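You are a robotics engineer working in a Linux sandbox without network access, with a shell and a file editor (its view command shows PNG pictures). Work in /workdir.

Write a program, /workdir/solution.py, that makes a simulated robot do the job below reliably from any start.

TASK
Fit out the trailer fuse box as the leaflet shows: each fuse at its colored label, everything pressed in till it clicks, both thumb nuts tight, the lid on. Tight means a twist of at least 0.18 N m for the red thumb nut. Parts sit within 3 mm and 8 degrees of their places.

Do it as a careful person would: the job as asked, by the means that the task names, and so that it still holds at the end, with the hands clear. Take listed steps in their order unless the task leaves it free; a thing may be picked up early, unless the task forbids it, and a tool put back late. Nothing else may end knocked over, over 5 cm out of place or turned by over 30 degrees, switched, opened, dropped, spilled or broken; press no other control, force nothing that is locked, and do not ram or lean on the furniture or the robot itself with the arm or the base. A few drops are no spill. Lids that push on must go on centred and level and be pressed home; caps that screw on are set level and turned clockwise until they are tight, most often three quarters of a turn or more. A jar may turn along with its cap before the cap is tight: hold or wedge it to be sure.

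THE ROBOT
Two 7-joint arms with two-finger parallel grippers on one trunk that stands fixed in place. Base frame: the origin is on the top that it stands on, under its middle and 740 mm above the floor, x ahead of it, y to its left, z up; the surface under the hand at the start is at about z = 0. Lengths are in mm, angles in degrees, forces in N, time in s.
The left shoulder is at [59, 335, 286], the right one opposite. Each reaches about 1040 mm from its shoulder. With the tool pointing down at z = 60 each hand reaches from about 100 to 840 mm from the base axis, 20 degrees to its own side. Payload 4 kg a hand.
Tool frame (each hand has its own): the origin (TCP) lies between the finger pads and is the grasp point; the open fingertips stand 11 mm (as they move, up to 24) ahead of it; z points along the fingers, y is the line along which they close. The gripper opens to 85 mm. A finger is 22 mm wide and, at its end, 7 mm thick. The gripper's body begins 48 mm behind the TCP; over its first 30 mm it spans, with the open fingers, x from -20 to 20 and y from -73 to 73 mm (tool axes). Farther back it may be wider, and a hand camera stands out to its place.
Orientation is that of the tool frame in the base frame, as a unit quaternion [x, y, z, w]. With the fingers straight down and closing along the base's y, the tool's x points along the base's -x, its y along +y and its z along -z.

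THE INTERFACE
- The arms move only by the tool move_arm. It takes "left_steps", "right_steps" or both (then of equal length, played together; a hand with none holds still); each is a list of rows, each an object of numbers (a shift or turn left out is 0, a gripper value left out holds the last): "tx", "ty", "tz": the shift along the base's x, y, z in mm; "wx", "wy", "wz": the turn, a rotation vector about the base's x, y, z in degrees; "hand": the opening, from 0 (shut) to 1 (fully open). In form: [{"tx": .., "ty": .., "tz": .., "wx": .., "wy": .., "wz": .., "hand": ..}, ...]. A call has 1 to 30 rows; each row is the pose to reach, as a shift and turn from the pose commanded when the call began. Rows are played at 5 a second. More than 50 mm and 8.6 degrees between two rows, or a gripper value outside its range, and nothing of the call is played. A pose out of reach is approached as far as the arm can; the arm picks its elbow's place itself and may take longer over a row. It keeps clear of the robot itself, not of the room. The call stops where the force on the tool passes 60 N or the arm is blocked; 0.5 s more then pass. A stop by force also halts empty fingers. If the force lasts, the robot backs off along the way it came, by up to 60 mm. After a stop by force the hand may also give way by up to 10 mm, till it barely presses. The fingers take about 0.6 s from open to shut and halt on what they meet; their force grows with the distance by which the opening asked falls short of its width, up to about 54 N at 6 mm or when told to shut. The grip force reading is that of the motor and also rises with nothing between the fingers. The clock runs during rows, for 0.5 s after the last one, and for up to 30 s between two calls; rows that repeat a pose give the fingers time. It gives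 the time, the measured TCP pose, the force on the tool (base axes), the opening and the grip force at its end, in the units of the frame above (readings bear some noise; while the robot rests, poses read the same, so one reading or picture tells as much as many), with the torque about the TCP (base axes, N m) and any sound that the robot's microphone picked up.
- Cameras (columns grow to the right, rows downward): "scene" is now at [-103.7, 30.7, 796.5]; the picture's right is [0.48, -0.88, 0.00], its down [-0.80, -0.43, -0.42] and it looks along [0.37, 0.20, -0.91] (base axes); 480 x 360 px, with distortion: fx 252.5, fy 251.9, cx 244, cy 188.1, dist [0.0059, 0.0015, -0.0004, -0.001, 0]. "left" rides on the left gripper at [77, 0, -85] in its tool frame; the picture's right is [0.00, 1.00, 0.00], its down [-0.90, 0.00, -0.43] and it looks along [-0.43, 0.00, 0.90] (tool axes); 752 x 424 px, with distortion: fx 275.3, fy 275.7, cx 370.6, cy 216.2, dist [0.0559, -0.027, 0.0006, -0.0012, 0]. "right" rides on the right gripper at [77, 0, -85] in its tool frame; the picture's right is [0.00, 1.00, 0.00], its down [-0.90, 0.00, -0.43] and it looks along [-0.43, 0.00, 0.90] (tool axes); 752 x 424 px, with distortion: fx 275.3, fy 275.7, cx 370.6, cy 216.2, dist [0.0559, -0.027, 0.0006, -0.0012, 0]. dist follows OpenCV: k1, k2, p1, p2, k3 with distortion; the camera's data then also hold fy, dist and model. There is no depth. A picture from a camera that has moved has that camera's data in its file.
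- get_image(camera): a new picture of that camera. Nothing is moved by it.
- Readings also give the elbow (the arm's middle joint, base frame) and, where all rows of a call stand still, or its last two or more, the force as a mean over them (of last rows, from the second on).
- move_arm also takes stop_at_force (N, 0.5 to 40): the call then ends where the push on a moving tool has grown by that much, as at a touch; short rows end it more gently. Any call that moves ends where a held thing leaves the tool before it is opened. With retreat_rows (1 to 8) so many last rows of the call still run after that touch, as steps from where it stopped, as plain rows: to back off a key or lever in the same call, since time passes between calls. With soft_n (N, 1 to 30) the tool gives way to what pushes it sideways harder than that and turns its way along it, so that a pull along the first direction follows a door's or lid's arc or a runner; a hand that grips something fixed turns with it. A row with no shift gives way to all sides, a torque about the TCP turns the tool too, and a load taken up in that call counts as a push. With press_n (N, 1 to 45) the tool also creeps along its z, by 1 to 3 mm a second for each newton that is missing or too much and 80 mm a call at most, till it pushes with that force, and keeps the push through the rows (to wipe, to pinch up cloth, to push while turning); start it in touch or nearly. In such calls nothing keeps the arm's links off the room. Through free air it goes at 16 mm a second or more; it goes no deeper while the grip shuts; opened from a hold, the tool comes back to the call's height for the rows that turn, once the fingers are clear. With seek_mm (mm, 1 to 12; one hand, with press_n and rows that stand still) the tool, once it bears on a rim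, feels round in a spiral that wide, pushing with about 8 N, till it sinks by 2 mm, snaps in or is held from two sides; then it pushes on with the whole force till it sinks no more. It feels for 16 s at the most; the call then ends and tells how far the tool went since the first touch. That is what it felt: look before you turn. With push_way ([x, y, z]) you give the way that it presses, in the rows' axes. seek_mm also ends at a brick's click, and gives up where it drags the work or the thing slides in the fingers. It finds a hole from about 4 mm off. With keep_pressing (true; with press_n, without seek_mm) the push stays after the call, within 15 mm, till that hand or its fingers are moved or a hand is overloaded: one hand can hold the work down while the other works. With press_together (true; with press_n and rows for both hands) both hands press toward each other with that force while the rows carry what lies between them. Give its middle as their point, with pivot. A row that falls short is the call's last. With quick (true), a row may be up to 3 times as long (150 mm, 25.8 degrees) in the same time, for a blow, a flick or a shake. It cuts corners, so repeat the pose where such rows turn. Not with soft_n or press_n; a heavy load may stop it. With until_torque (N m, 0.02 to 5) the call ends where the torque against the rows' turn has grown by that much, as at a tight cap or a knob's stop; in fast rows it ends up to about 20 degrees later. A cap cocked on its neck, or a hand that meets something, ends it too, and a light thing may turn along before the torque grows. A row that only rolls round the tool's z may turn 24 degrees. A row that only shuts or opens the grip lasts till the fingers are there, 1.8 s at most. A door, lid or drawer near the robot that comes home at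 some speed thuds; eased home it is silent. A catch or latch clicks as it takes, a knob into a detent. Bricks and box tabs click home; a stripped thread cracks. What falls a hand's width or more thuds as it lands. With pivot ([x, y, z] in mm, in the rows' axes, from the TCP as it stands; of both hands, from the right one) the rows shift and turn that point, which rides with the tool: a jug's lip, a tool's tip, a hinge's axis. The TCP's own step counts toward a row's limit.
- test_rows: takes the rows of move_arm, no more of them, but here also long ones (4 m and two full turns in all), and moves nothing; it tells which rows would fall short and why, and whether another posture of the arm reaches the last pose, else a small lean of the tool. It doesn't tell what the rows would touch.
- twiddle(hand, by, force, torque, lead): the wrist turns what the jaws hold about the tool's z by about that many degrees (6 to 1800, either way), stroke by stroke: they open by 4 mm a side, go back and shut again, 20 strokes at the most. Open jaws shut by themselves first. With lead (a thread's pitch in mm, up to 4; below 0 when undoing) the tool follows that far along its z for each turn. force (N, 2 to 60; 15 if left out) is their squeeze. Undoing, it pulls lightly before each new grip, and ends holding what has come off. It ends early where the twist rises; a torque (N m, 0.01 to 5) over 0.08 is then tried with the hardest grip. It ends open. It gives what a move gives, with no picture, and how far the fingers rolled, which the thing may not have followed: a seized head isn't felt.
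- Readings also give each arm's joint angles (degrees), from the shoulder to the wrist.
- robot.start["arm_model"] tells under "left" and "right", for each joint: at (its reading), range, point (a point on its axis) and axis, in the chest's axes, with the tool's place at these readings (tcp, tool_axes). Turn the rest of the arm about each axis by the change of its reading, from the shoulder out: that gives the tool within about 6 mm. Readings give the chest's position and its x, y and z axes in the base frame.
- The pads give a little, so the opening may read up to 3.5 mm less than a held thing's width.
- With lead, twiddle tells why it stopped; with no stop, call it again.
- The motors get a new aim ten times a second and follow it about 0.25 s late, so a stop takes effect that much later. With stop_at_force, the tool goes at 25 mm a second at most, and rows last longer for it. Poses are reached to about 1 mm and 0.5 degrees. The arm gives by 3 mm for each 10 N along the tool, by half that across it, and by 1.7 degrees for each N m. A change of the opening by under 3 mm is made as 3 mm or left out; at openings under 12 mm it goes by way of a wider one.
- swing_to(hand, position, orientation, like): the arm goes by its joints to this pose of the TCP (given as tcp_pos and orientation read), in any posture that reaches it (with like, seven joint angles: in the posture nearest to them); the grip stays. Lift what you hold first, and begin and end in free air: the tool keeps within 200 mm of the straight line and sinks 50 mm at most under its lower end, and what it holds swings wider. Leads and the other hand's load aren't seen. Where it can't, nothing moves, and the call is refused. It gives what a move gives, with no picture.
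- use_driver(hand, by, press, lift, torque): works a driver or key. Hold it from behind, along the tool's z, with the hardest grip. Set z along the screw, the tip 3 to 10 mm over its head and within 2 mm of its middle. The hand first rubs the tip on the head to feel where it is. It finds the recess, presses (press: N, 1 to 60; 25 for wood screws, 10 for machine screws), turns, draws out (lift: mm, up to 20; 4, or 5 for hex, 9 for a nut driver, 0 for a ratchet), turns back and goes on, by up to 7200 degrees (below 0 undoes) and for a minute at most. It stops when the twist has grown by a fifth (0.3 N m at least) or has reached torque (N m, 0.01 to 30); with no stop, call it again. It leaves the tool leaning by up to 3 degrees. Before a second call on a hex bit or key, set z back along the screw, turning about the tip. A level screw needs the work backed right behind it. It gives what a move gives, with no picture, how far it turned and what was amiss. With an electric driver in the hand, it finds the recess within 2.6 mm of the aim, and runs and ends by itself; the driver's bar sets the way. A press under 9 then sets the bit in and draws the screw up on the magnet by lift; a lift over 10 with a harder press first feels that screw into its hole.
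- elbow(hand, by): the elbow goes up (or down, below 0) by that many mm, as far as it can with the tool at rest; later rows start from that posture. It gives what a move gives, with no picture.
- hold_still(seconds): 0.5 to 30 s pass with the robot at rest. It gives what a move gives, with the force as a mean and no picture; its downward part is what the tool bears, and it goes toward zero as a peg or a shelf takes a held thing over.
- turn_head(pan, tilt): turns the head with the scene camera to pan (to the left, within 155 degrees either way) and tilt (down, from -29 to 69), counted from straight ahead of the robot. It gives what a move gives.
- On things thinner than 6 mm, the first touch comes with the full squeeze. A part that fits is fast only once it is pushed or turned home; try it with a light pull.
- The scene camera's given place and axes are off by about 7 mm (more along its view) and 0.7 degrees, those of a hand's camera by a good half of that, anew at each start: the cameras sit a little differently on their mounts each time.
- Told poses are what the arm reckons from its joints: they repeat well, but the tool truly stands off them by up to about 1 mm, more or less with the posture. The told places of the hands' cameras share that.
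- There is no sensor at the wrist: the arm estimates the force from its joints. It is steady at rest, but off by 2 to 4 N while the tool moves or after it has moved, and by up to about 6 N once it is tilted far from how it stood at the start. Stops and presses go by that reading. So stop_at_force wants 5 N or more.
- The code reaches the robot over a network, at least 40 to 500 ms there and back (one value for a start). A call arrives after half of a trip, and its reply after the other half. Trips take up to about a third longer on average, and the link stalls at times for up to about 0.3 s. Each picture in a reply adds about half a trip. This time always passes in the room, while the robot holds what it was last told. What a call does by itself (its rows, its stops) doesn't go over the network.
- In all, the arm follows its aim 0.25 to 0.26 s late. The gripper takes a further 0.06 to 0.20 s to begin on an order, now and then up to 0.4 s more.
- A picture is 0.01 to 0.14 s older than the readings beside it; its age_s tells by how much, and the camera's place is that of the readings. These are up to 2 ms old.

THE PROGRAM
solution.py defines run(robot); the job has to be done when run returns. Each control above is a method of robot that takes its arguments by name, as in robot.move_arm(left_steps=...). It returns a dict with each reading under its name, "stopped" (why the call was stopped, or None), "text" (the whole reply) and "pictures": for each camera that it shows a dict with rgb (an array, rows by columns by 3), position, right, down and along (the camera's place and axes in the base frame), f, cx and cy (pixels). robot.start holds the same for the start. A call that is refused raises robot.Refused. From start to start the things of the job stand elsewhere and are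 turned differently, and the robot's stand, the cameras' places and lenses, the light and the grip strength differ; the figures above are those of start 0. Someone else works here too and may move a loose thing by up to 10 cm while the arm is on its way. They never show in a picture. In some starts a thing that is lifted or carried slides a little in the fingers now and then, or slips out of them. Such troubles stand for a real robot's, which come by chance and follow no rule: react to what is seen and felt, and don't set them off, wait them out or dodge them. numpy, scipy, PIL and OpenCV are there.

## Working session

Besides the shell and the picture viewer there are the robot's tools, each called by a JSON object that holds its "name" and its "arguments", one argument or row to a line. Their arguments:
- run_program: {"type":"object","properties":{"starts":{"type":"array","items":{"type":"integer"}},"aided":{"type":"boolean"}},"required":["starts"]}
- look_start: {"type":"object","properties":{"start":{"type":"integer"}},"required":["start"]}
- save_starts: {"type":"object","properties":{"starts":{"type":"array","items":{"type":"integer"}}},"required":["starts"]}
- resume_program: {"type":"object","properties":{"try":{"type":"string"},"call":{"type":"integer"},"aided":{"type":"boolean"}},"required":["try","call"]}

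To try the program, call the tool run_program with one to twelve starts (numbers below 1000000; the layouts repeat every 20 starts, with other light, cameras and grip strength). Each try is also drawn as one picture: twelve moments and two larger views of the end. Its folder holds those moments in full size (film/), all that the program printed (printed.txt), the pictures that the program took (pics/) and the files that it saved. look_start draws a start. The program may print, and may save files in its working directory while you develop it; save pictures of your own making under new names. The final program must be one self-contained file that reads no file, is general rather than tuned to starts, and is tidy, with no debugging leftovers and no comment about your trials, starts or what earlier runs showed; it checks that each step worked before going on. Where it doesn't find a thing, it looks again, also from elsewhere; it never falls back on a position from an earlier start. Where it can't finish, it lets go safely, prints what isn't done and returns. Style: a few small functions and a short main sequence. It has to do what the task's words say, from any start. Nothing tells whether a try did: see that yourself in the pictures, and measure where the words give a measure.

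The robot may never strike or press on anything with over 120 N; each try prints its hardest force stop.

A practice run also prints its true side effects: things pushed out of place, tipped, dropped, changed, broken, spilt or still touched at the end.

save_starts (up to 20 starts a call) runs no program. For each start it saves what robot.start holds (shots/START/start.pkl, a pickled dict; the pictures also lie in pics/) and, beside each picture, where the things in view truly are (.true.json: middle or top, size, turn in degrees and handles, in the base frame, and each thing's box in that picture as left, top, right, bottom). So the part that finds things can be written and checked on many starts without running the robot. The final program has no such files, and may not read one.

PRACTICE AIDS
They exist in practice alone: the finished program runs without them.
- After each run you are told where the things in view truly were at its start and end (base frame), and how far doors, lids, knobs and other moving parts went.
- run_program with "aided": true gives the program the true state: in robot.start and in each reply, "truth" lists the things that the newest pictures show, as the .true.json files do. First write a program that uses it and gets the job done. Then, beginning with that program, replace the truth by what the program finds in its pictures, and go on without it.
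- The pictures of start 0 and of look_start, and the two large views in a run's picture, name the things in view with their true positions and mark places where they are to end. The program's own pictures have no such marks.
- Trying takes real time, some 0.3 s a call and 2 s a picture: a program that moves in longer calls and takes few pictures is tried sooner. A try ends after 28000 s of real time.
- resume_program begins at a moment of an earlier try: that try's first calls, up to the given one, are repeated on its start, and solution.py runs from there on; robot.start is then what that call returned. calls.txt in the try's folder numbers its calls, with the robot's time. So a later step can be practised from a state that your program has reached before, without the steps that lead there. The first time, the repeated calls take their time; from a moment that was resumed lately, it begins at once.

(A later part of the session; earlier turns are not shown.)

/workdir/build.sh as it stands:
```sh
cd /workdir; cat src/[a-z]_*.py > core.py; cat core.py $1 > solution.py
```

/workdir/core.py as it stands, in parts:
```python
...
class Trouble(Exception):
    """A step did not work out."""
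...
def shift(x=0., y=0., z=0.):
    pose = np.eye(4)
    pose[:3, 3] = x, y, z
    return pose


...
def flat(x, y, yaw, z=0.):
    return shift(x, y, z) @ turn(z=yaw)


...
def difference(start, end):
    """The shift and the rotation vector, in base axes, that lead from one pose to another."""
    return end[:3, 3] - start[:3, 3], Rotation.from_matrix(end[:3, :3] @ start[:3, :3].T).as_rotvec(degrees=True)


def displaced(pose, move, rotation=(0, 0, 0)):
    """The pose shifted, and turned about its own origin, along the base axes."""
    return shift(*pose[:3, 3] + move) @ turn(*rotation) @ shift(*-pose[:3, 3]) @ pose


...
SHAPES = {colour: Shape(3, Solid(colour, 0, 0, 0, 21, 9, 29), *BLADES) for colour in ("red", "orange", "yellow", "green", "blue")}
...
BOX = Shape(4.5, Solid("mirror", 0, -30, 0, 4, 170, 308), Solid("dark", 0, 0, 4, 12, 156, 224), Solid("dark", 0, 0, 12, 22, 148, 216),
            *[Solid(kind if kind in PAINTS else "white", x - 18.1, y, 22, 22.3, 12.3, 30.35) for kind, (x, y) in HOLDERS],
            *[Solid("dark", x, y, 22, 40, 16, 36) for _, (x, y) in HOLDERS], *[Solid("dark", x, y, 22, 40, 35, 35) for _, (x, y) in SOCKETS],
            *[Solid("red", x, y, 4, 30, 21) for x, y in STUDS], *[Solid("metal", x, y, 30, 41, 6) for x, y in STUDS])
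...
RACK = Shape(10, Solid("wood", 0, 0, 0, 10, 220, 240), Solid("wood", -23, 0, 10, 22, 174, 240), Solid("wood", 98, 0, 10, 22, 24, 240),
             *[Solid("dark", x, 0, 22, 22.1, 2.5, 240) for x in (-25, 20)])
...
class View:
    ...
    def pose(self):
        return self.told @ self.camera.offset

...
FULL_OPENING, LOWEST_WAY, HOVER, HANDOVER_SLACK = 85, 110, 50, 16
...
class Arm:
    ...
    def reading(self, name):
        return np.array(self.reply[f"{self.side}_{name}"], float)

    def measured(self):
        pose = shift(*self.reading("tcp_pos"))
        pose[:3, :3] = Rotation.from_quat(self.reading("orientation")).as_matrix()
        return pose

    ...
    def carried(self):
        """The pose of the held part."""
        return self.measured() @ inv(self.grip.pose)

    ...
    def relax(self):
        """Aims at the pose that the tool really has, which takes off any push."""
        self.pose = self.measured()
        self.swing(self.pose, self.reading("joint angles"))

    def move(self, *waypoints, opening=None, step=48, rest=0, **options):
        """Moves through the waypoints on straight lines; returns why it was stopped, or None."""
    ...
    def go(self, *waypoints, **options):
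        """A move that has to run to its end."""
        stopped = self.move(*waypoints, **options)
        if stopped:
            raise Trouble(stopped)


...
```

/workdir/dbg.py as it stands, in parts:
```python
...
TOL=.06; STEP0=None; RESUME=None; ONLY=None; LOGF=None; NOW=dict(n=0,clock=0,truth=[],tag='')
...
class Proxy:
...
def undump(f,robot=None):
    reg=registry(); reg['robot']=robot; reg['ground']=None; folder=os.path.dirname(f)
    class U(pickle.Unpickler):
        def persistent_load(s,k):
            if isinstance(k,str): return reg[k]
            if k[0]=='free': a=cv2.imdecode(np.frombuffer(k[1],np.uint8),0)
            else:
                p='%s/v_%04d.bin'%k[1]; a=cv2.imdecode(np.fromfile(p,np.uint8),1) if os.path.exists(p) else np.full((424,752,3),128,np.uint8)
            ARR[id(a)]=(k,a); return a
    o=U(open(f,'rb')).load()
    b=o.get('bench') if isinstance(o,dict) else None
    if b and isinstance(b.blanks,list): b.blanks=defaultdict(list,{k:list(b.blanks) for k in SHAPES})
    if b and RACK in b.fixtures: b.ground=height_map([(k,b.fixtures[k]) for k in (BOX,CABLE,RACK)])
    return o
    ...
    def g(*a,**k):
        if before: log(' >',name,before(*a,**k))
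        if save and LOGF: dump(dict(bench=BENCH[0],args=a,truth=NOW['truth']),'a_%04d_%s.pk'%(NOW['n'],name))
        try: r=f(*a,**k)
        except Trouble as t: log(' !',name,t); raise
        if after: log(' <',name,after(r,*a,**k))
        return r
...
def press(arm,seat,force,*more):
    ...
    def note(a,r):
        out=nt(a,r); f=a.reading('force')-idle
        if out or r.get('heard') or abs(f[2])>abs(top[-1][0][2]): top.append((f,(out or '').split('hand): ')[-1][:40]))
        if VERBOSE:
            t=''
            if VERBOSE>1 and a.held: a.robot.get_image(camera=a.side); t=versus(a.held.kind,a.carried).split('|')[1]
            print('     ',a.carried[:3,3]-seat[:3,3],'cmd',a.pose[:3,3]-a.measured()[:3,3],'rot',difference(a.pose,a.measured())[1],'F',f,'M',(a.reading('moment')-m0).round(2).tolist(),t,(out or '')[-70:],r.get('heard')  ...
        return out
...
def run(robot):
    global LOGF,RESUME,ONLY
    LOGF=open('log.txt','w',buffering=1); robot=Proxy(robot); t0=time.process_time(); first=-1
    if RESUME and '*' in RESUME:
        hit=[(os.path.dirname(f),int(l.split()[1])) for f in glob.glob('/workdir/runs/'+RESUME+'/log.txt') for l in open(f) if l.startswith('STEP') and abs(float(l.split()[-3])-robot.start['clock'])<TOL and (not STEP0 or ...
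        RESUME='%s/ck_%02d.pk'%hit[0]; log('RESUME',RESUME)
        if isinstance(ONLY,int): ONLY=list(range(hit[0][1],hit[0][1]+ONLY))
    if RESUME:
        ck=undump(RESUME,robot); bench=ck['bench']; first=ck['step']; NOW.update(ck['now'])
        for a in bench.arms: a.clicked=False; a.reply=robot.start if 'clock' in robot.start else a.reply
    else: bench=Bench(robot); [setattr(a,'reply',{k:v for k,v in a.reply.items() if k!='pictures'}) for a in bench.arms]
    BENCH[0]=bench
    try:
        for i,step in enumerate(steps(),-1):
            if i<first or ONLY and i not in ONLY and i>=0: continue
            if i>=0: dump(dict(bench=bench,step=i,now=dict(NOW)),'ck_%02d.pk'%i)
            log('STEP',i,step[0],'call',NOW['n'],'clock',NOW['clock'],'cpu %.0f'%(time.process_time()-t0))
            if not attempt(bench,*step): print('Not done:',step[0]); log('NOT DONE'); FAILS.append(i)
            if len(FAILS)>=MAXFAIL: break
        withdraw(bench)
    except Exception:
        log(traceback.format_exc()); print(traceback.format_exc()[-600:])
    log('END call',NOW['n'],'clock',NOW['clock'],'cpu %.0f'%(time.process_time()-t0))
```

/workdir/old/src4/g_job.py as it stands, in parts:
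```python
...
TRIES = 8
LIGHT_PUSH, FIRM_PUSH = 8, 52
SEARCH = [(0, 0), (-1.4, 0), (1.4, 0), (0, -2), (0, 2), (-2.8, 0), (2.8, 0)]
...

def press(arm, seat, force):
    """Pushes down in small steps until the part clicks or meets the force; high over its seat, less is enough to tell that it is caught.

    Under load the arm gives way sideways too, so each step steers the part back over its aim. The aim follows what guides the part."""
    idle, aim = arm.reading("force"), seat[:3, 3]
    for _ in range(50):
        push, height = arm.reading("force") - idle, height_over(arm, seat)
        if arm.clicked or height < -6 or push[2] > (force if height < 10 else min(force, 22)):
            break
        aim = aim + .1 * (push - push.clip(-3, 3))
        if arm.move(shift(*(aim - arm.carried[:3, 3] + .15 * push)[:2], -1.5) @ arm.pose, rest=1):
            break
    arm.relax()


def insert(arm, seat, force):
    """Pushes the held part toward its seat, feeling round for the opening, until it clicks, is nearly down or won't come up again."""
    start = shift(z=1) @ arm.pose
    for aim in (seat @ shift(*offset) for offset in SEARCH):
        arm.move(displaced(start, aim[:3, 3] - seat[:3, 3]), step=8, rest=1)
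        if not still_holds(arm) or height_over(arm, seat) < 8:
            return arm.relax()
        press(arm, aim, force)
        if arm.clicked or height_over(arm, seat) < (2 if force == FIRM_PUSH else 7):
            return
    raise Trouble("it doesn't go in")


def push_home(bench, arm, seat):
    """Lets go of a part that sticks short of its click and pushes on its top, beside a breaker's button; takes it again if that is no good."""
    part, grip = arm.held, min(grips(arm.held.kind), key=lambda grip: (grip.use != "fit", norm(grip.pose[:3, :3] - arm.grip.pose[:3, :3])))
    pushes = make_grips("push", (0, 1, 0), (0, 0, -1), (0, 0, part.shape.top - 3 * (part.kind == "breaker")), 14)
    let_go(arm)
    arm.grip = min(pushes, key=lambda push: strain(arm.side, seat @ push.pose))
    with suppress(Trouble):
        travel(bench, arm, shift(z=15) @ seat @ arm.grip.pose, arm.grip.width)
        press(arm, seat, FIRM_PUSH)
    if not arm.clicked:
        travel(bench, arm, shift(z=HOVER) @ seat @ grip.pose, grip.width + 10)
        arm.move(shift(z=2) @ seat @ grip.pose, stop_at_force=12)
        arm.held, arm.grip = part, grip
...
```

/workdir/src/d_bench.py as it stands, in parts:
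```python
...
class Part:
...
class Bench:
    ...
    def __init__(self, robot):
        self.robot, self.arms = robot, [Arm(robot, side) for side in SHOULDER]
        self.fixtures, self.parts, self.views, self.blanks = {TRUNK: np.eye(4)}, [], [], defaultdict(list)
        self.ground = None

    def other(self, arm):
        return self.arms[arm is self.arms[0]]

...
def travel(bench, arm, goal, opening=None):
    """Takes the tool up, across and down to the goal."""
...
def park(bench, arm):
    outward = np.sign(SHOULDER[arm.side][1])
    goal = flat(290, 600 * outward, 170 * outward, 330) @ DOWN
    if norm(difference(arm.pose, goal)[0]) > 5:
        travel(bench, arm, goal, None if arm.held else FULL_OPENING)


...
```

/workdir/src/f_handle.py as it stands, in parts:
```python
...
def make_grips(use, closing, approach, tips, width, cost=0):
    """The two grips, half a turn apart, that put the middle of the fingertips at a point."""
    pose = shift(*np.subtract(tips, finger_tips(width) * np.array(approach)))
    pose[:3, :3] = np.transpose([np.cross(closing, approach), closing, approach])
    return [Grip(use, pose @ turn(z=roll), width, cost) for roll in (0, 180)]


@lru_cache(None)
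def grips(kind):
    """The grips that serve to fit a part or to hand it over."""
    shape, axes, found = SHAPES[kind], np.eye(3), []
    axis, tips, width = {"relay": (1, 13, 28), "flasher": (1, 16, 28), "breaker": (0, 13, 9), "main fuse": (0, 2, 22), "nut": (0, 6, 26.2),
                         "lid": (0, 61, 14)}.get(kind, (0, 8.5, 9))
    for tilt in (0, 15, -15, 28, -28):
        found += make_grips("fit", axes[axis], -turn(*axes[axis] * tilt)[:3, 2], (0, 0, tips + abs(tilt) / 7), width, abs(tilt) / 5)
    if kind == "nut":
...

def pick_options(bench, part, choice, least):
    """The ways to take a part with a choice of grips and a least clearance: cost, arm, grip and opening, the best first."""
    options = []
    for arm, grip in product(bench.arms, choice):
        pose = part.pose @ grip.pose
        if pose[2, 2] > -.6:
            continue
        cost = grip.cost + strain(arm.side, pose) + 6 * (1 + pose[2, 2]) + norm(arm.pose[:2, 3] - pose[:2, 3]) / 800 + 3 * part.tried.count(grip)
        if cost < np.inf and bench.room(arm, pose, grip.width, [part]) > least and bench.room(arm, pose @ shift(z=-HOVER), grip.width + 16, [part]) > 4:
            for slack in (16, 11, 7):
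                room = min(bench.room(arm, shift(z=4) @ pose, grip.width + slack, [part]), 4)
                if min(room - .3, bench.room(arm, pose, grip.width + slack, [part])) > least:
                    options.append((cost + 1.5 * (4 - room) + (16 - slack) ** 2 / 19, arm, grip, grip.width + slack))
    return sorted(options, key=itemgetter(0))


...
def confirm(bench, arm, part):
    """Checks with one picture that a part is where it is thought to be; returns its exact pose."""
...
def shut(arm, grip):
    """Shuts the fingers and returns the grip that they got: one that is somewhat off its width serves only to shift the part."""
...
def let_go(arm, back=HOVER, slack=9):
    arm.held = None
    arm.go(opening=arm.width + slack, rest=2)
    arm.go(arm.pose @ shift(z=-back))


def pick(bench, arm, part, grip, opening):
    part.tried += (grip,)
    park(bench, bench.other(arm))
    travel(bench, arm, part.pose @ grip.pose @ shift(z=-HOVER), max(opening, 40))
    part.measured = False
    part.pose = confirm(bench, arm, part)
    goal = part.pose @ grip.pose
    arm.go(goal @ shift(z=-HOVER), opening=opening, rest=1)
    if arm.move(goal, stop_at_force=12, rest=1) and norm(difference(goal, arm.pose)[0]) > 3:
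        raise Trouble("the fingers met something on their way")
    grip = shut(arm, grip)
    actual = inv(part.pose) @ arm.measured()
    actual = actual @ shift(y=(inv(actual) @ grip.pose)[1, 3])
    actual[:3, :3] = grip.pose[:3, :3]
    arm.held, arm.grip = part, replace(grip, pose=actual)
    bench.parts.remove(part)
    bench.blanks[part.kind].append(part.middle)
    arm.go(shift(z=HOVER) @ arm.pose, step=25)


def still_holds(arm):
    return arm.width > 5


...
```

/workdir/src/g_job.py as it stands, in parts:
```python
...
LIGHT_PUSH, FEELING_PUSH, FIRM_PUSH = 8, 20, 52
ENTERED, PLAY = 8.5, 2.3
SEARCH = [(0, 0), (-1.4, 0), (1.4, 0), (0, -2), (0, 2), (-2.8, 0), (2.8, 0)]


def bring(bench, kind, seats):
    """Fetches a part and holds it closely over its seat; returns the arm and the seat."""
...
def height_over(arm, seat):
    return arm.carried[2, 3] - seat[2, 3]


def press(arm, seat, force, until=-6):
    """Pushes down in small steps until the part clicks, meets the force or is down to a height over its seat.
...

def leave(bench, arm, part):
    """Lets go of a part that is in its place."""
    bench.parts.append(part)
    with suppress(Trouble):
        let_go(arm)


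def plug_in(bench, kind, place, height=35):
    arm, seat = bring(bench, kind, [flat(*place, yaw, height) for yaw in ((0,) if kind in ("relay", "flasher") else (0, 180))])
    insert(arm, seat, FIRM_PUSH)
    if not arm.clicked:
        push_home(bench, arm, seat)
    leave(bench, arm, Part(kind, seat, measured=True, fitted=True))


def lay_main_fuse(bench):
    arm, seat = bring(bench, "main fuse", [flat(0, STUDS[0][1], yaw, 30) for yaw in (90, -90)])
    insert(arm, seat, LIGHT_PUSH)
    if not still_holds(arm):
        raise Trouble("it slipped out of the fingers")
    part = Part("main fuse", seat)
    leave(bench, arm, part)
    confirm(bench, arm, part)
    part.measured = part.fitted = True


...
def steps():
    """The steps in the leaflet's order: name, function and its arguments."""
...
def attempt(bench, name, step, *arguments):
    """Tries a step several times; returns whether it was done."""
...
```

```bash
cd /workdir && cp old/src4/g_job.py src/g_job.py && python3 - <<'E'
s=open('src/g_job.py').read()
a=s.index("def press(arm, seat, force):"); b=s.index("def leave(")
new='''def press(arm, seat, force):
    """Pushes down in small steps until the part clicks or meets the force; high over its seat, less is enough to tell that it is caught.

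    Under load the arm gives way sideways too, so each step steers the part back over its aim. The aim follows what guides the part."""
    idle, aim = arm.reading("force"), seat[:3, 3]
    for _ in range(60):
        push, height = arm.reading("force") - idle, height_over(arm, seat)
        if arm.clicked or height < EMPTY or push[2] > (force if height < 10 else min(force, FEELING_PUSH)):
            break
        aim = aim + .1 * (push - push.clip(-3, 3))
        if arm.move(shift(*(aim - arm.carried[:3, 3] + .15 * push)[:2], -1.5) @ arm.pose, rest=1):
            break
    arm.relax()


def tap(arm, start, seat, offset, force):
    """Unless it has clicked, lifts the held part and presses it down at an offset from its seat; returns how high it ends up."""
    aim = seat @ shift(*offset)
    if not arm.clicked:
        arm.move(displaced(start, (aim - seat)[:3, 3]), step=8, rest=1)
        press(arm, aim, force) if still_holds(arm) and height_over(arm, seat) > 8 else arm.relax()
    if not still_holds(arm):
        raise Trouble("it slipped out of the fingers")
    return height_over(arm, seat)


def insert(arm, seat, force):
    """Presses the held part into the opening of its seat, feeling round for it. One that catches on the rim is tried again where it sinks deepest."""
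    start = shift(z=1) @ arm.pose
    if all(tap(arm, start, seat, offset, force) > 7 for offset in SEARCH) and not arm.clicked:
        raise Trouble("it doesn't go in")
    if force == FIRM_PUSH and height_over(arm, seat) > 1.5:
        ring = (inv(seat) @ arm.carried)[:2, 3] + RING
        tap(arm, start, seat, min(ring, key=lambda offset: tap(arm, start, seat, offset, FEELING_PUSH)), force)


def reach_for(bench, part, choice):
    """Takes a hand over a part in its seat, ready for one of a choice of grips; returns the arm, the grip and the opening."""
    for _, arm, grip, opening in pick_options(bench, part, choice, -2):
        part.tried += (grip,)
        with suppress(Trouble):
            park(bench, bench.other(arm))
            travel(bench, arm, part.pose @ grip.pose @ shift(z=-HOVER), grip.width if grip.use == "push" else opening)
            return arm, grip, opening
    raise Trouble("no hand gets at it")


def push_home(bench, part):
    """Pushes on the top of a part that may have stayed in its seat; returns whether it clicked. If it sticks, it is pulled out to be taken anew."""
    bench.parts = [other for other in bench.parts if other.fitted or norm(other.middle - part.middle) > 25]
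    arm, arm.grip, _ = reach_for(bench, part, pushing_grips(part.kind))
    arm.move(shift(z=15) @ part.pose @ arm.grip.pose, stop_at_force=12, rest=1)
    arm.clicked = False
    press(arm, part.pose, FIRM_PUSH)
    if arm.clicked or height_over(arm, part.pose) < EMPTY:
        return arm.clicked
    arm, grip, opening = reach_for(bench, part, [grip for grip in grips(part.kind) if grip.use == "fit"])
    grasp(arm, replace(part, pose=shift(z=4) @ part.pose, fitted=False), replace(grip, use="shift"), opening)
    for _ in range(12):
        arm.go(shift(z=4) @ arm.pose, rest=1)
    return False


'''
s=s[:a]+new+s[b:]
s=s.replace("LIGHT_PUSH, FIRM_PUSH = 8, 52","LIGHT_PUSH, FEELING_PUSH, FIRM_PUSH = 8, 22, 52\nEMPTY = -6")
s=s.replace("(-2.8, 0), (2.8, 0)]\n","(-2.8, 0), (2.8, 0)]\nRING = np.array([(0, 0), (0, -1.1), (0, 1.1), (-1, -.6), (-1, .6), (1, -.6), (1, .6)])\n")
a=s.index("def leave("); b=s.index("def lay_main_fuse(")
s=s[:a]+'''def leave(bench, arm, part):
    """Lets go of a part that is in its place."""
    bench.parts.append(part)
    with suppress(Trouble):
        let_go(arm)


def plug_in(bench, kind, place, height=35):
    """Fits a part that clicks. If an earlier try has lost or left it at its seat, it is first looked for there by touch."""
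    if bench.begun and not any(arm.held for arm in bench.arms) and push_home(bench, bench.begun):
        bench.parts.append(bench.begun)
    else:
        bench.begun = None
        arm, seat = bring(bench, kind, [flat(*place, yaw, height) for yaw in ((0,) if kind in ("relay", "flasher") else (0, 180))])
        bench.begun = Part(kind, seat, measured=True, fitted=True)
        insert(arm, seat, FIRM_PUSH)
        if not arm.clicked:
            let_go(arm)
            raise Trouble("it doesn't click")
        leave(bench, arm, bench.begun)
    bench.begun = None


'''+s[b:]
s=s.replace('''    insert(arm, seat, LIGHT_PUSH)
    if not still_holds(arm):
        raise Trouble("it slipped out of the fingers")
''','''    insert(arm, seat, LIGHT_PUSH)
''')
open('src/g_job.py','w').write(s)

s=open('src/d_bench.py').read()
s=s.replace("        self.ground = None\n","        self.ground = self.begun = None\n")
open('src/d_bench.py','w').write(s)

s=open('src/f_handle.py').read()
a=s.index("def pick(bench"); b=s.index("def still_holds(")
s=s[:a]+'''def grasp(arm, part, grip, opening):
    """Goes in on a part from close over it and takes hold of it."""
    goal = part.pose @ grip.pose
    arm.go(goal @ shift(z=-HOVER), opening=opening, rest=1)
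    if arm.move(goal, stop_at_force=12, rest=1) and norm(difference(goal, arm.pose)[0]) > 3:
        raise Trouble("the fingers met something on their way")
    grip = shut(arm, grip)
    actual = inv(part.pose) @ arm.measured()
    actual = actual @ shift(y=(inv(actual) @ grip.pose)[1, 3])
    actual[:3, :3] = grip.pose[:3, :3]
    arm.held, arm.grip = part, replace(grip, pose=actual)


def pick(bench, arm, part, grip, opening):
    part.tried += (grip,)
    park(bench, bench.other(arm))
    travel(bench, arm, part.pose @ grip.pose @ shift(z=-HOVER), max(opening, 40))
    part.measured = False
    part.pose = confirm(bench, arm, part)
    grasp(arm, part, grip, opening)
    bench.parts.remove(part)
    bench.blanks[part.kind].append(part.middle)
    arm.go(shift(z=HOVER) @ arm.pose, step=25)


'''+s[b:]
s=s.replace('''def pick_options(''','''@lru_cache(None)
def pushing_grips(kind):
    """Ways to set the fingertips on the top of a part; on a breaker they keep beside its button."""
    top = (0, 0, SHAPES[kind].top - 3 * (kind == "breaker"))
    return make_grips("push", (0, 1, 0), (0, 0, -1), top, 14) + make_grips("push", (1, 0, 0), (0, 0, -1), top, 0, 1) * (kind != "breaker")


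def pick_options(''',1)
open('src/f_handle.py','w').write(s)
s=open('dbg.py').read()
s=s.replace("    if b and RACK in b.fixtures","    if b and not hasattr(b,'begun'): b.begun=None\n    if b and RACK in b.fixtures")
s=s.replace("if not attempt(bench,*step): print(","if not attempt(bench,*step): bench.begun=None; print(")
open('dbg.py','w').write(s)
E
sh build.sh "" && cat > dev/t60.py <<'E'
import sys; sys.path.insert(0,'/workdir/dev')
from dl import *
for run in ('025_start4','025_start5','025_start8','025_start9','025_start10'):
    out=[]
    for i,st in enumerate(steps(),-1):
        if i<0 or st[1] is not plug_in: continue
        import os
        f='/workdir/runs/%s/ck_%02d.pk'%(run,i)
        if not os.path.exists(f): continue
        b=undump(f)['bench']; kind,place=st[2:4]
        part=Part(kind,b.fixtures[BOX]@flat(*place,0,12 if kind=='lid' else 35),True,True)
        o=pick_options(b,part,pushing_grips(kind),-2); g=pick_options(b,part,[g for g in grips(kind) if g.use=='fit'],-2)
        out.append('%d:%s/%d'%(i,''.join(sorted({x[1].side[0]+str(int(x[2].width>0)) for x in o})),len(g)))
    print(run,*out)
E
head -30 dev/dl.py; python3 dev/t60.py
```

```text
import sys,glob,os; sys.path.insert(0,'/workdir')
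exec(open('/workdir/core.py').read()+open('/workdir/dbg.py').read().split('def _look')[0])
exec('def show'+open('/workdir/dev/lib.py').read().split('def show')[1].split('import os')[0])
def get(run,pat,i=0):
    fs=sorted(glob.glob('/workdir/runs/%s/%s*'%(run,pat))); o=undump(fs[i]); NOW['truth']=o.get('truth'); return o
def pics(run): return [f for f in sorted(glob.glob('/workdir/runs/%s/pics/*.png'%run),key=lambda f:int(f.split('/')[-1].split('_')[0])) if '/000_' not in f]
025_start4 0:l0l1/12 1:l0l1r0r1/18 2:l0l1r0r1/30 3:l0l1r0r1/36 4:r0r1/18 5:r0r1/18 6:r1/24 7:r0r1/30 8:l0l1r0r1/30 9:r0r1/12 10:r0r1/15 11:r0r1/18 12:r0r1/21 13:r1/27 17:r0r1/27
025_start5 0:l0l1/21 1:l0l1r0r1/33 2:l0l1r0r1/42 3:l0l1r0r1/51 4:l0l1r0r1/48 5:l0l1r0r1/48 6:l1r1/48 7:l0l1r0r1/54 8:l0l1r0r1/60 9:l0l1r0r1/48 10:l0l1r0r1/45 11:l0l1r0r1/51 12:l0l1r0r1/51 13:l1r1/60 17:l0l1r0r1/48
025_start8 0:l0l1r0r1/60 1:l0l1r0r1/60 2:l0l1r0r1/60 3:l0l1r0r1/57 4:l0l1r0r1/60 5:l0l1r0r1/60 6:l1r1/60 7:l0l1r0r1/60 8:l0l1r0r1/60 9:l0l1r0r1/60 10:l0l1r0r1/60 11:l0l1r0r1/60 12:l0l1r0r1/60 13:l1r1/60 17:l0l1r0r1/60
025_start9 0:l0l1r0r1/60 1:l0l1r0r1/60 2:l0l1r0r1/48 3:l0l1r0r1/42 4:l0l1r0r1/60 5:l0l1r0r1/60 6:l1r1/60 7:l0l1r0r1/54 8:l0l1r0r1/54 9:l0l1r0r1/60 10:l0l1r0r1/60 11:l0l1r0r1/57 12:l0l1r0r1/48 13:l1r1/51 17:l0l1r0r1/60
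025_start10 0:l0l1r0r1/27 1:l0l1r0r1/33 2:l0l1r0r1/48 3:l0l1r0r1/51 4:l0l1r0r1/45 5:l0l1r0r1/39 6:l1r1/48 7:l0l1r0r1/48 8:l0l1r0r1/54 9:r0r1/18 10:r0r1/27 11:r0r1/30 12:l0l1r0r1/36 13:l1r1/39 17:l0l1r0r1/54
```

```bash
cd /workdir && cat > cfg.py <<'E'
TRIES=4; MAXFAIL=1; RESUME='025_*4'; ONLY=1; TOL=.6; VERBOSE=1
E
sh build.sh "dbg.py cfg.py"; sed -n 797,799p runs/025_start4/calls.txt; grep -n "^STEP" runs/025_start4/log.txt | sed -n 12p
```

```text
797 1350.4 s move_arm
798 1357.9 s swing_to
799 1359.4 s move_arm
679:STEP 10 orange at (-47, 40) call 798 clock 1350.4 cpu 102
```

{"name": "resume_program", "arguments": {
  "try": "025_start4",
  "call": 798,
  "aided": true
}}

```text
start 4: the program crashed; ended at 1361 s after 0 calls; force stops 0; side effects: none; picture: runs/032_start4/film.png
truly, at the start (base frame, mm): main fuse middle [206.0, -21.0, 29.0], turned -2.0 degrees; green blade fuse middle [255.0, -129.0, 27.0], turned -92.0 degrees; yellow blade fuse middle [301.0, -85.0, 27.0], turned -92.0 degrees; circuit breaker middle [298.0, -177.0, 32.0], turned -92.0 degrees; orange blade fuse middle [260.0, 9.0, 27.0], turned -92.0 degrees; blue blade fuse middle [303.0, -39.0, 27.0], turned -92.0 degrees; red blade fuse middle [258.0, -37.0, 27.0], turned -92.0 degrees; orange blade fuse middle [250.0, 87.0, 9.0], turned -58.0 degrees; yellow blade fuse middle [256.0, -83.0, 27.0], turned -92.0 degrees; green blade fuse middle [299.0, -131.0, 27.0], turned -92.0 degrees; circuit breaker middle [253.0, -175.0, 32.0], turned -92.0 degrees; plug-in relay middle [437.0, -171.0, 14.0], turned 174.0 degrees; turn signal flasher middle [338.0, 69.0, 14.0], turned 180.0 degrees; plug-in relay middle [118.0, 51.0, 14.0], turned 119.0 degrees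; plug-in relay middle [126.0, 101.0, 14.0], turned 75.0 degrees; red thumb nut middle [202.0, -111.0, 32.0], turned -92.0 degrees
truly, at the end (base frame, mm): main fuse middle [206.0, -21.0, 29.0], turned -2.0 degrees; green blade fuse middle [244.0, 350.0, 40.0], turned -90.0 degrees; yellow blade fuse middle [301.0, -85.0, 27.0], turned -92.0 degrees; circuit breaker middle [298.0, -177.0, 32.0], turned -92.0 degrees; orange blade fuse middle [244.0, 230.0, 40.0], turned -90.0 degrees; blue blade fuse middle [244.0, 190.0, 40.0], turned -90.0 degrees; red blade fuse middle [203.0, 350.0, 44.0], turned -90.0 degrees; orange blade fuse middle [250.0, 87.0, 9.0], turned -58.0 degrees; yellow blade fuse middle [244.0, 310.0, 40.0], turned -90.0 degrees; green blade fuse middle [299.0, -131.0, 27.0], turned -92.0 degrees; circuit breaker middle [244.0, 270.0, 46.0], turned -90.0 degrees; plug-in relay middle [295.0, 193.0, 44.0], turned -90.0 degrees; turn signal flasher middle [296.0, 296.0, 45.0], turned -90.0 degrees; plug-in relay middle [295.0, 244.0, 43.0], turned -90.0 degrees; plug-in relay middle [295.0, 349.0, 47.0], turned -90.0 degrees; red thumb nut middle [202.0, -111.0, 32.0], turned -92.0 degrees
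Traceback (most recent call last):
  File "solution.py", line 1578, in run
    RESUME='%s/ck_%02d.pk'%hit[0]; log('RESUME',RESUME)
                           ~~~^^^
IndexError: list index out of range
```

```bash
cd /workdir; sed -n '/< peek/,$p' runs/032_start4/log.txt | grep -v "^ *#[0-9]* [0-9]*s" | sed 's/  */ /g; s/\[ /[/g; s/ M \[[^]]*\]//' | cut -c1-150 | head -100
```

```text
(no output)
```

```bash
cd /workdir && python3 - <<'E'
s=open('dbg.py').read()
s=s.replace("a.reply=robot.start if 'clock' in robot.start else a.reply\n","a.reply=robot.start if 'clock' in robot.start else a.reply; a.pose=a.pose if norm(difference(a.pose,a.measured())[0])<3 else a.measured()\n")
open('dbg.py','w').write(s)
E
cat > cfg.py <<'E'
TRIES=4; MAXFAIL=1; RESUME='025_*4'; ONLY=1; TOL=15; STEP0=10; VERBOSE=1
E
sh build.sh "dbg.py cfg.py"
```

```text
(no output)
```

{"name": "resume_program", "arguments": {
  "try": "025_start4",
  "call": 798,
  "aided": true
}}

```text
start 4: the program ran to its end; ended at 1558 s after 120 calls; force stops 0; side effects: none; picture: runs/033_start4/film.png
truly, at the start (base frame, mm): main fuse middle [206.0, -21.0, 29.0], turned -2.0 degrees; green blade fuse middle [255.0, -129.0, 27.0], turned -92.0 degrees; yellow blade fuse middle [301.0, -85.0, 27.0], turned -92.0 degrees; circuit breaker middle [298.0, -177.0, 32.0], turned -92.0 degrees; orange blade fuse middle [260.0, 9.0, 27.0], turned -92.0 degrees; blue blade fuse middle [303.0, -39.0, 27.0], turned -92.0 degrees; red blade fuse middle [258.0, -37.0, 27.0], turned -92.0 degrees; orange blade fuse middle [250.0, 87.0, 9.0], turned -58.0 degrees; yellow blade fuse middle [256.0, -83.0, 27.0], turned -92.0 degrees; green blade fuse middle [299.0, -131.0, 27.0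], turned -92.0 degrees; circuit breaker middle [253.0, -175.0, 32.0], turned -92.0 degrees; plug-in relay middle [437.0, -171.0, 14.0], turned 174.0 degrees; turn signal flasher middle [338.0, 69.0, 14.0], turned 180.0 degrees; plug-in relay middle [118.0, 51.0, 14.0], turned 119.0 degrees; plug-in relay middle [126.0, 101.0, 14.0], turned 75.0 degrees; red thumb nut middle [202.0, -111.0, 32.0], turned -92.0 degrees
truly, at the end (base frame, mm): main fuse middle [206.0, -21.0, 29.0], turned -2.0 degrees; green blade fuse middle [244.0, 350.0, 40.0], turned -90.0 degrees; yellow blade fuse middle [301.0, -85.0, 27.0], turned -92.0 degrees; circuit breaker middle [298.0, -177.0, 32.0], turned -92.0 degrees; orange blade fuse middle [244.0, 230.0, 40.0], turned -90.0 degrees; blue blade fuse middle [244.0, 190.0, 40.0], turned -90.0 degrees; red blade fuse middle [203.0, 350.0, 44.0], turned -90.0 degrees; orange blade fuse middle [203.0, 310.0, 40.0], turned 90.0 degrees; yellow blade fuse middle [244.0, 310.0, 40.0], turned -90.0 degrees; green blade fuse middle [299.0, -131.0, 27.0], turned -92.0 degrees; circuit breaker middle [244.0, 270.0, 46.0], turned -90.0 degrees; plug-in relay middle [295.0, 193.0, 44.0], turned -90.0 degrees; turn signal flasher middle [296.0, 296.0, 45.0], turned -90.0 degrees; plug-in relay middle [295.0, 244.0, 43.0], turned -90.0 degrees; plug-in relay middle [295.0, 349.0, 47.0], turned -90.0 degrees; red thumb nut middle [202.0, -111.0, 32.0], turned -92.0 degrees
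orange at (-47, 40): it doesn't click
```

```bash
cd /workdir; sed -n '/< peek/,$p' runs/033_start4/log.txt | grep -v "^ *#[0-9]* [0-9]*s" | sed 's/  */ /g; s/\[ /[/g; s/ M \[[^]]*\]//' | cut -c1-150 | head -100
```

```text
 < peek right fit grip [0. 0. 32.] est [203 310 54] y-0 t0 | err [-0.3 -2.8 -0.4] true y90.0 t1 seat y0
 [0.6 -0.6 14.7] cmd [-0.7 0.6 1.3] rot [-0. 0.2 -0.2] F [-0.9 -0.9 0.7] 
 [-0.8 0.1 12.4] cmd [0.6 -0.7 2.1] rot [-0. 0.2 -0.2] F [0.4 -0.6 1.6] 
 [0.8 -0.2 11.7] cmd [-1.7 0.1 1.3] rot [-0. 0.2 -0.2] F [-1.4 -0.6 1.2] 
 [-0.8 0.1 9.6] cmd [0.8 -0.3 1.9] rot [-0. 0.2 -0.2] F [0.1 -0.2 1.7] 
 [0.4 0.3 8.1] cmd [-1.4 -0.4 1.9] rot [0.1 0.1 -0.2] F [-0.5 -0.1 2.2] 
 [-0.7 -0.1 7.2] cmd [0.5 -0.1 1.3] rot [0.1 0.1 -0.2] F [-0.2 0.1 2. ] 
 [0.9 -0.7 6. ] cmd [-1.5 0.2 1. ] rot [0.1 0.1 -0.2] F [-0.4 -0.9 1. ] 
 [-0.6 -0.4 4.7] cmd [0.7 0. 0.8] rot [0. 0. -0.2] F [-0.4 -2.7 3.1] 
 [-0.6 -0.4 4.7] cmd [-0.3 0.6 -0.7] rot [-0. 0.2 -0.2] F [-1.6 -4.7 5.5] 
 [-0.6 -0.4 4.6] cmd [0.3 0.6 -2.1] rot [0.1 0.2 -0.2] F [-2. -6.4 8.5] 
 [0.1 -1. 4.3] cmd [0. 0.8 -3.3] rot [0.1 0.1 -0.2] F [-1.1 -4.8 8.5] 
 [0.1 -0.9 4.3] cmd [0.3 -0.3 -4.8] rot [0.2 0.1 -0.1] F [-0.7 -3.8 10.1] 
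 [0.1 -0.9 4.3] cmd [0.1 -0.7 -6.3] rot [0.2 0.1 -0.1] F [-1. -5.3 13. ] 
 [0.1 -0.9 4.2] cmd [-0. -1. -7.7] rot [0.6 0.1 -0.1] F [0. -2.4 13.9] 
 [0.1 -1. 4.1] cmd [-0.2 -1.8 -9.1] rot [0.6 0.1 -0.1] F [-0.4 -3.9 17. ] 
 [0. -1. 4.] cmd [-0.2 -2.1 -10.5] rot [0.8 0. -0.2] F [0.4 -4.2 17.6] 
 [0.1 -1. 3.9] cmd [-0.4 -2.7 -11.9] rot [0.9 -0.1 -0.2] F [-0.1 -3.4 18.1] 
 [0.1 -1.1 3.7] cmd [-0.3 -3.3 -13.2] rot [1.2 0.1 -0.2] F [-0.1 -3.3 19.9] 
 [0.1 -1.2 3.4] cmd [-0.5 -3.8 -14.4] rot [1.3 0. -0.2] F [-0.5 -2. 21.9] 
 [0.2 -1.3 3.3] cmd [-0.6 -4.5 -15.8] rot [1.3 -0.2 -0.2] F [-1.2 -3.4 21.3] 
 [0.2 -1.3 3.1] cmd [-0.8 -4.8 -17.1] rot [1.4 -0.2 -0.2] F [-0.7 -3.1 25.7] 
 [0.1 -1.3 3.1] cmd [-1.1 -5.3 -18.6] rot [1.5 -0.1 -0.2] F [-0.9 -4.2 27.7] 
 [0.1 -1.4 2.9] cmd [-1.4 -5.6 -19.9] rot [1.6 -0.2 -0.2] F [-0.3 -2.5 27. ] 
 [0.2 -1.5 2.8] cmd [-1.7 -6.3 -21.3] rot [1.7 -0.2 -0.2] F [-0.9 -4.7 31.6] 
 [0.2 -1.6 2.8] cmd [-1.8 -6.5 -22.8] rot [1.9 -0.3 -0.2] F [0.3 -3.7 29.9] 
 [0.2 -1.7 2.5] cmd [-2.2 -7.1 -24. ] rot [2.1 -0.3 -0.2] F [-0.2 -1.6 31.3] 
 [0.2 -1.7 2.3] cmd [-2.4 -7.7 -25.3] rot [2.2 -0.2 -0.2] F [-0.4 -3.4 34.5] 
 [0.1 -1.7 2. ] cmd [-2.4 -8. -26.5] rot [2.3 -0.3 -0.2] F [0.2 -4. 34.9] 
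 [0.1 -1.8 1.9] cmd [-2.7 -8.4 -27.9] rot [2.3 -0.3 -0.2] F [0. -5. 38.6] 
 [0.1 -1.8 1.8] cmd [-2.8 -9.1 -29.3] rot [2.3 -0.4 -0.2] F [0.4 -3.3 39.6] 
 [0.1 -1.8 1.7] cmd [-2.8 -10. -30.7] rot [2.5 -0.4 -0.2] F [0.3 -4.1 40.8] 
 [0. -1.9 1.5] cmd [-2.8 -10.5 -32. ] rot [2.8 -0.4 -0.2] F [0.3 -2.9 42.9] 
 [0.2 -1.9 1.3] cmd [-3.1 -11.5 -33.3] rot [2.8 -0.4 -0. ] F [-0.2 -1.3 43.5] 
 [0.2 -1.8 1.2] cmd [-3.1 -12.4 -34.7] rot [2.5 -0.4 -0.2] F [1.1 0.6 45.8] 
 [0.2 -1.8 1.1] cmd [-3.3 -13. -36.1] rot [2.3 -0.4 -0.2] F [0.6 -1.8 49.9] 
 [0.3 -1.7 1. ] cmd [-3.4 -13.3 -37.5] rot [2.6 -0.5 -0.2] F [0.2 -0.5 2.7] hand): the arm was blocked; the commanded pose is now the measured one 
 [0.3 -1.7 1. ] cmd [0. 0. 0.] rot [-0. -0. 0.2] F [-0.1 -0.3 2.5] 
 [0.3 -1.7 1. ] cmd [0. 0. 0.] rot [0. 0. 0.] F [-0.1 -0.4 2.3] 
 < press #874 n38 False [0.3 -1.7 1. ] F [0.6 -1.8 49.9] STOP the arm was blocked; the commanded pose 
 > recover 
 < recover 
 > push_home 
 > travel ('right', '(202.8,310.0,129.2 y0 t180)')
 [0.1 0.2 13.9] cmd [-0.1 -0.1 1.1] rot [0.1 0. 0.2] F [-1.5 0. -0.8] 
 [0.1 0.3 11.7] cmd [-0.1 0.1 1.8] rot [0.1 0. 0.2] F [-2. -0.4 -0.3] 
 [-0.1 0.1 10.6] cmd [-0.2 0.1 1.4] rot [0.1 0. 0.2] F [-1.2 0.3 -1.7] 
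 [-0.1 0.2 9. ] cmd [-0.6 -0.3 1.5] rot [0.1 0. 0.2] F [-2. -0.1 -0.9] 
 [-1. -0.6 6.9] cmd [0.2 0.5 2.1] rot [0.1 0. 0.2] F [-1.5 -0.4 -1.5] 
 [-0.3 0.2 6.1] cmd [-0.7 -0.5 1.4] rot [0.1 0. 0.2] F [-1.1 -0.8 -1.7] 
 [-0.3 -0. 4. ] cmd [0.1 0.3 2. ] rot [0.1 0. 0.2] F [-1.8 -0.3 -2. ] 
 [-0.1 0.1 3.2] cmd [0. -0. 1.3] rot [0.1 0. 0.2] F [-2.1 -0.5 -1.8] 
 [-0.1 0.2 3.1] cmd [0. -0.1 -0.1] rot [0.2 0. 0.2] F [-2.4 -1.7 0.8] 
 [-0.1 0.2 3. ] cmd [-0.2 -0.2 -1.5] rot [0.3 0. 0.2] F [-2.2 -0.4 1.2] 
 [-0. 0.7 2.9] cmd [-0.4 -1.1 -2.9] rot [0.5 -0.1 0.2] F [-2.8 -0.8 3.9] 
 [-0.1 0.8 2.9] cmd [-0.6 -1.3 -4.4] rot [0.6 -0.1 0.2] F [-2. -0.7 4.7] 
 [-0.1 0.4 2.9] cmd [-1. -1.7 -5.9] rot [0.7 -0.1 0.2] F [-1.9 -1. 6.2] 
 [-0.1 0.4 2.8] cmd [-1.1 -2.4 -7.3] rot [0.9 -0.2 0.2] F [-0.9 -0.1 8.4] 
 [-0.1 0.5 2.7] cmd [-1.2 -2.9 -8.7] rot [1. -0.2 0.2] F [-1.1 -0.4 9.5] 
 [-0.3 0.7 2.6] cmd [-1. -3.4 -10.1] rot [1.3 -0.2 0.2] F [-1.6 -0.4 12. ] 
 [-0.3 1.2 2.5] cmd [-1.1 -4.3 -11.5] rot [1.4 -0.2 0.2] F [-1.1 0.1 13.4] 
 [-0.3 0.9 2.5] cmd [-1. -4.7 -13. ] rot [1.5 -0.2 0.2] F [-1.1 -0.3 15.6] 
 [-0.3 0.7 2.4] cmd [-0.8 -5.6 -14.4] rot [1.7 -0.2 0.2] F [-1.4 0.1 17. ] 
 [-0.2 0.7 2.4] cmd [-0.8 -6.4 -15.9] rot [1.8 -0.2 0.2] F [-1.7 1.5 17.7] 
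 [-0.1 0.9 2.3] cmd [-0.7 -7.1 -17.3] rot [2.1 -0.3 0.2] F [-1.2 1.1 20. ] 
 [-0.1 0.6 2.3] cmd [-0.8 -7.2 -18.8] rot [2.2 -0.2 0.2] F [-1.8 1.4 20.9] 
 [-0.1 1. 2.2] cmd [-0.8 -8.2 -20.2] rot [2.3 -0.2 0.2] F [-2.1 0.5 23.6] 
 [-0.1 0.7 2.1] cmd [-1. -8.3 -21.6] rot [2.4 -0.2 0.2] F [-1.6 0.9 25.5] 
 [-0.1 0.8 2.1] cmd [-1.2 -9.2 -23.1] rot [2.5 -0.2 0.2] F [-1.7 1.1 26.4] 
 [-0.1 0.9 2. ] cmd [-1.2 -9.7 -24.5] rot [2.7 -0.5 0.2] F [-1.3 2.7 28.5] 
 [-0. 1. 1.9] cmd [-1.4 -10.4 -25.9] rot [2.9 -0.3 0.2] F [-1.4 2.2 29.6] 
 [-0.1 0.9 1.9] cmd [-1.4 -10.8 -27.4] rot [2.7 -0.3 0.2] F [-0.6 2.1 32. ] 
 [-0.1 1. 1.9] cmd [-1.6 -11.5 -28.9] rot [2.9 -0.5 0.2] F [-1.3 2.8 32.9] 
 [-0.1 1.1 1.8] cmd [-1.6 -12.2 -30.3] rot [2.9 -0.5 0.2] F [-1.5 1.5 35.9] 
 [-0.1 1.1 1.8] cmd [-1.7 -12.6 -31.8] rot [3. -0.5 0.2] F [-1.2 3.5 36.3] snap
 [0. 1.5 2.2] cmd [-0.1 -0.3 -0.4] rot [0.1 0. 0. ] F [-1.6 0.1 -2.2] 
 < press #915 n32 True [0. 1.5 2.2] F [-1.2 3.5 36.3] 
 < push_home True
 > travel ('right', '(290.0,-600.0,330.0 y10 t180)')
END call 918 clock 1558.3 cpu 4
```

```bash
cd /workdir && python3 - <<'E'
s=open('src/g_job.py').read()
a=s.index("def press(arm, seat, force):"); b=s.index("def tap(")
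new='''def press(arm, seat, force):
    """Pushes down in small steps until the part clicks or meets the force; high over its seat, less is enough to tell that it is caught.

    Under load the arm also tilts and gives way sideways, so each step steers the tool back to its aim. The aim follows what guides the part."""
    idle, aim = arm.reading("force"), seat @ arm.grip.pose
    for _ in range(60):
        push, height = arm.reading("force") - idle, height_over(arm, seat)
        if arm.clicked or height < EMPTY or push[2] > (force if height < 10 else min(force, FEELING_PUSH)):
            break
        aim = displaced(aim, .1 * (push - push.clip(-3, 3)))
        move, rotation = difference(arm.measured(), aim)
        if arm.move(displaced(arm.pose, (*(move + .15 * push)[:2], -1.5), .7 * rotation), rest=1):
            break
    arm.relax()


'''
open('src/g_job.py','w').write(s[:a]+new+s[b:])
s=open('dbg.py').read()
s=s.replace("'rot',difference(a.pose,a.measured())[1]","'rot',difference(seat,a.carried)[1]")
open('dbg.py','w').write(s)
E
sh build.sh "dbg.py cfg.py"
```

```text
(no output)
```

{"name": "resume_program", "arguments": {
  "try": "025_start4",
  "call": 798,
  "aided": true
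}}

```text
start 4: the program ran to its end; ended at 1567 s after 133 calls; force stops 0; side effects: none; picture: runs/034_start4/film.png
truly, at the start (base frame, mm): main fuse middle [206.0, -21.0, 29.0], turned -2.0 degrees; green blade fuse middle [255.0, -129.0, 27.0], turned -92.0 degrees; yellow blade fuse middle [301.0, -85.0, 27.0], turned -92.0 degrees; circuit breaker middle [298.0, -177.0, 32.0], turned -92.0 degrees; orange blade fuse middle [260.0, 9.0, 27.0], turned -92.0 degrees; blue blade fuse middle [303.0, -39.0, 27.0], turned -92.0 degrees; red blade fuse middle [258.0, -37.0, 27.0], turned -92.0 degrees; orange blade fuse middle [250.0, 87.0, 9.0], turned -58.0 degrees; yellow blade fuse middle [256.0, -83.0, 27.0], turned -92.0 degrees; green blade fuse middle [299.0, -131.0, 27.0], turned -92.0 degrees; circuit breaker middle [253.0, -175.0, 32.0], turned -92.0 degrees; plug-in relay middle [437.0, -171.0, 14.0], turned 174.0 degrees; turn signal flasher middle [338.0, 69.0, 14.0], turned 180.0 degrees; plug-in relay middle [118.0, 51.0, 14.0], turned 119.0 degrees; plug-in relay middle [126.0, 101.0, 14.0], turned 75.0 degrees; red thumb nut middle [202.0, -111.0, 32.0], turned -92.0 degrees
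truly, at the end (base frame, mm): main fuse middle [206.0, -21.0, 29.0], turned -2.0 degrees; green blade fuse middle [244.0, 350.0, 40.0], turned -90.0 degrees; yellow blade fuse middle [301.0, -85.0, 27.0], turned -92.0 degrees; circuit breaker middle [298.0, -177.0, 32.0], turned -92.0 degrees; orange blade fuse middle [244.0, 230.0, 40.0], turned -90.0 degrees; blue blade fuse middle [244.0, 190.0, 40.0], turned -90.0 degrees; red blade fuse middle [203.0, 350.0, 44.0], turned -90.0 degrees; orange blade fuse middle [203.0, 311.0, 39.0], turned 90.0 degrees; yellow blade fuse middle [244.0, 310.0, 40.0], turned -90.0 degrees; green blade fuse middle [299.0, -131.0, 27.0], turned -92.0 degrees; circuit breaker middle [244.0, 270.0, 46.0], turned -90.0 degrees; plug-in relay middle [295.0, 193.0, 44.0], turned -90.0 degrees; turn signal flasher middle [296.0, 296.0, 45.0], turned -90.0 degrees; plug-in relay middle [295.0, 244.0, 43.0], turned -90.0 degrees; plug-in relay middle [295.0, 349.0, 47.0], turned -90.0 degrees; red thumb nut middle [202.0, -111.0, 32.0], turned -92.0 degrees
orange at (-47, 40): it doesn't click
```

```bash
cd /workdir; sed -n '/< peek/,$p' runs/034_start4/log.txt | grep -v "^ *#[0-9]* [0-9]*s" | sed 's/  */ /g; s/\[ /[/g; s/ M \[[^]]*\]//' | cut -c1-150 | awk 'NR<3||NR%2==0||/press|snap/' | head -40
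```

```text
 < peek right fit grip [0. 0. 32.] est [203 310 54] y0 t0 | err [-0.1 -2.1 -1. ] true y90.0 t1 seat y0
 [-0.2 -0.1 14.2] cmd [0.1 0.1 1.8] rot [-0. 0.2 0.1] F [0.7 0.3 1.2] 
 [0.2 0.2 12. ] cmd [-0.2 -0.2 1. ] rot [0.2 -0.4 -0.4] F [-0.2 -0.3 -0.5] 
 [-0. -0.5 9.4] cmd [-0.1 0.3 0.6] rot [-0.2 -0. -0. ] F [0.1 -3.3 3. ] 
 [-0.8 0.4 4.9] cmd [0.5 -0.2 2.1] rot [-0. 0.2 0.1] F [1. -0.4 1.3] 
 [0.2 -0.5 3.6] cmd [-0.1 0.3 0.4] rot [-0.1 0.1 0.1] F [0.4 -2.9 3.1] 
 [0.1 -0.5 3.6] cmd [-0.6 0.4 -2.6] rot [-0.2 -0. 0.1] F [0.6 -4.1 7.2] 
 [-0. -0.5 3.6] cmd [-0.4 0. -5.6] rot [0. -0.2 0.1] F [-0.1 -5.5 11.6] 
 [0.1 -0.5 3.5] cmd [-0.7 -0.9 -8.5] rot [0.4 0.2 0.1] F [-1. -4.9 14.7] 
 [-0. -0.6 3.5] cmd [-0.7 -2.1 -11.5] rot [0.3 -0.2 -0.2] F [0. -3.4 17.7] 
 [0.2 -0.3 3.5] cmd [-0.8 -3.4 -14.5] rot [0.2 0. -0.1] F [0.2 -4.9 23.2] 
 [0.1 -0.5 3.4] cmd [-1.2 -5.8 -17.4] rot [0.2 -0.1 -0. ] F [1. -0.2 23.9] 
 [0.2 -0.5 3.3] cmd [-1.1 -7.2 -20.3] rot [0.3 -0.3 0.3] F [0. -1. 27.5] 
 [0.2 -0.6 3.1] cmd [-1.2 -8.1 -23.1] rot [0.3 0. -0. ] F [0.1 -0.9 32.7] 
 [0. -0.8 2.6] cmd [-1.5 -9. -25.6] rot [0.1 -0.1 0.1] F [-0.6 -3.1 33.5] 
 [0.1 -0.9 2.3] cmd [-1.7 -10.1 -28.3] rot [0. 0. -0.2] F [-1.3 -3.3 36.3] 
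 [0.1 -1.1 2.3] cmd [-2.2 -11. -31.3] rot [0.2 0. -0.2] F [-0.9 -1.8 40.5] 
 [0.1 -1.2 2.2] cmd [-2.5 -11.4 -34.2] rot [0.1 -0.1 0.1] F [-0.8 -4.2 43.4] 
 [0.1 -1.3 2.1] cmd [-3.4 -12.2 -37.1] rot [0.2 -0.1 0.1] F [-0.7 -0.3 0.9] hand): the arm was blocked; the commanded pose is now the measured one 
 [0.1 -1.3 2.1] cmd [0. 0. 0.] rot [0.2 -0.1 0.1] F [-0.6 -0.5 1.1] 
 < press #873 n37 False [0.1 -1.3 2.1] F [-1.3 -4.1 46.1] STOP the arm was blocked; the commanded pose 
 > recover 
 > push_home 
 [0.2 -0.1 13.1] cmd [-0.1 -0.2 1.9] rot [-0.3 -0.1 -0. ] F [0.5 -0.2 -1.5] 
 [0.8 -0.1 10.9] cmd [-0.8 -0.4 1.1] rot [0.3 -0.2 -0. ] F [0.8 1.8 -1.8] 
 [-0.4 0.6 7.3] cmd [-0. -0.5 1.7] rot [0.1 0.2 -0. ] F [1.1 0. -0.8] 
 [0.8 1.1 4.8] cmd [-0.2 -1.2 1.2] rot [0. -0.3 0.3] F [0.2 0.4 -1.9] 
 [0.3 0.2 4.2] cmd [-0.7 -0.6 -1.2] rot [-0. 0.1 -0.3] F [0.7 -1. 3.4] 
 [0.2 0.3 4.1] cmd [-1. -0.6 -4.1] rot [0. 0. 0.2] F [1.9 -1.5 6.5] 
 [0.2 0.7 4. ] cmd [-0.9 -1.8 -7. ] rot [0.2 0. -0.4] F [1.5 -1.6 9.8] 
 [0.5 0.2 4. ] cmd [-0.8 -2.6 -10. ] rot [0.2 -0.3 0.1] F [-0.1 -0.8 12.8] 
 [0.3 0.4 3.9] cmd [-1.5 -3.8 -12.9] rot [0.3 0.1 0.1] F [0.9 -0.2 15.3] 
 [0.5 -0.1 3.8] cmd [-1.9 -3.9 -15.8] rot [0.1 -0.2 -0. ] F [1.1 1.2 19.6] 
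 [0.3 1.1 3.6] cmd [-2.3 -6.3 -18.6] rot [0.3 0.1 -0. ] F [1.6 2.6 21.5] 
 [0.4 1.2 3.5] cmd [-2.5 -7.6 -21.5] rot [0.5 0. -0. ] F [1.2 2.7 24.2] 
 [0.2 1.8 3.5] cmd [-2.9 -9.1 -24.5] rot [0.2 0.1 -0. ] F [2.6 5. 28.3] 
 [0.1 2. 3.4] cmd [-2.7 -11.2 -27.4] rot [0.2 0.2 -0. ] F [0.8 2.9 31.6] 
 [0.2 0.5 0.4] cmd [-2.5 -10.7 -27.4] rot [0.1 -0.2 -0. ] F [0.2 4.9 32.7] snap
 < press #928 n30 True [0.3 0.6 0.8] F [1.9 3.9 33. ] 
 > travel ('right', '(290.0,-600.0,330.0 y10 t180)')
```

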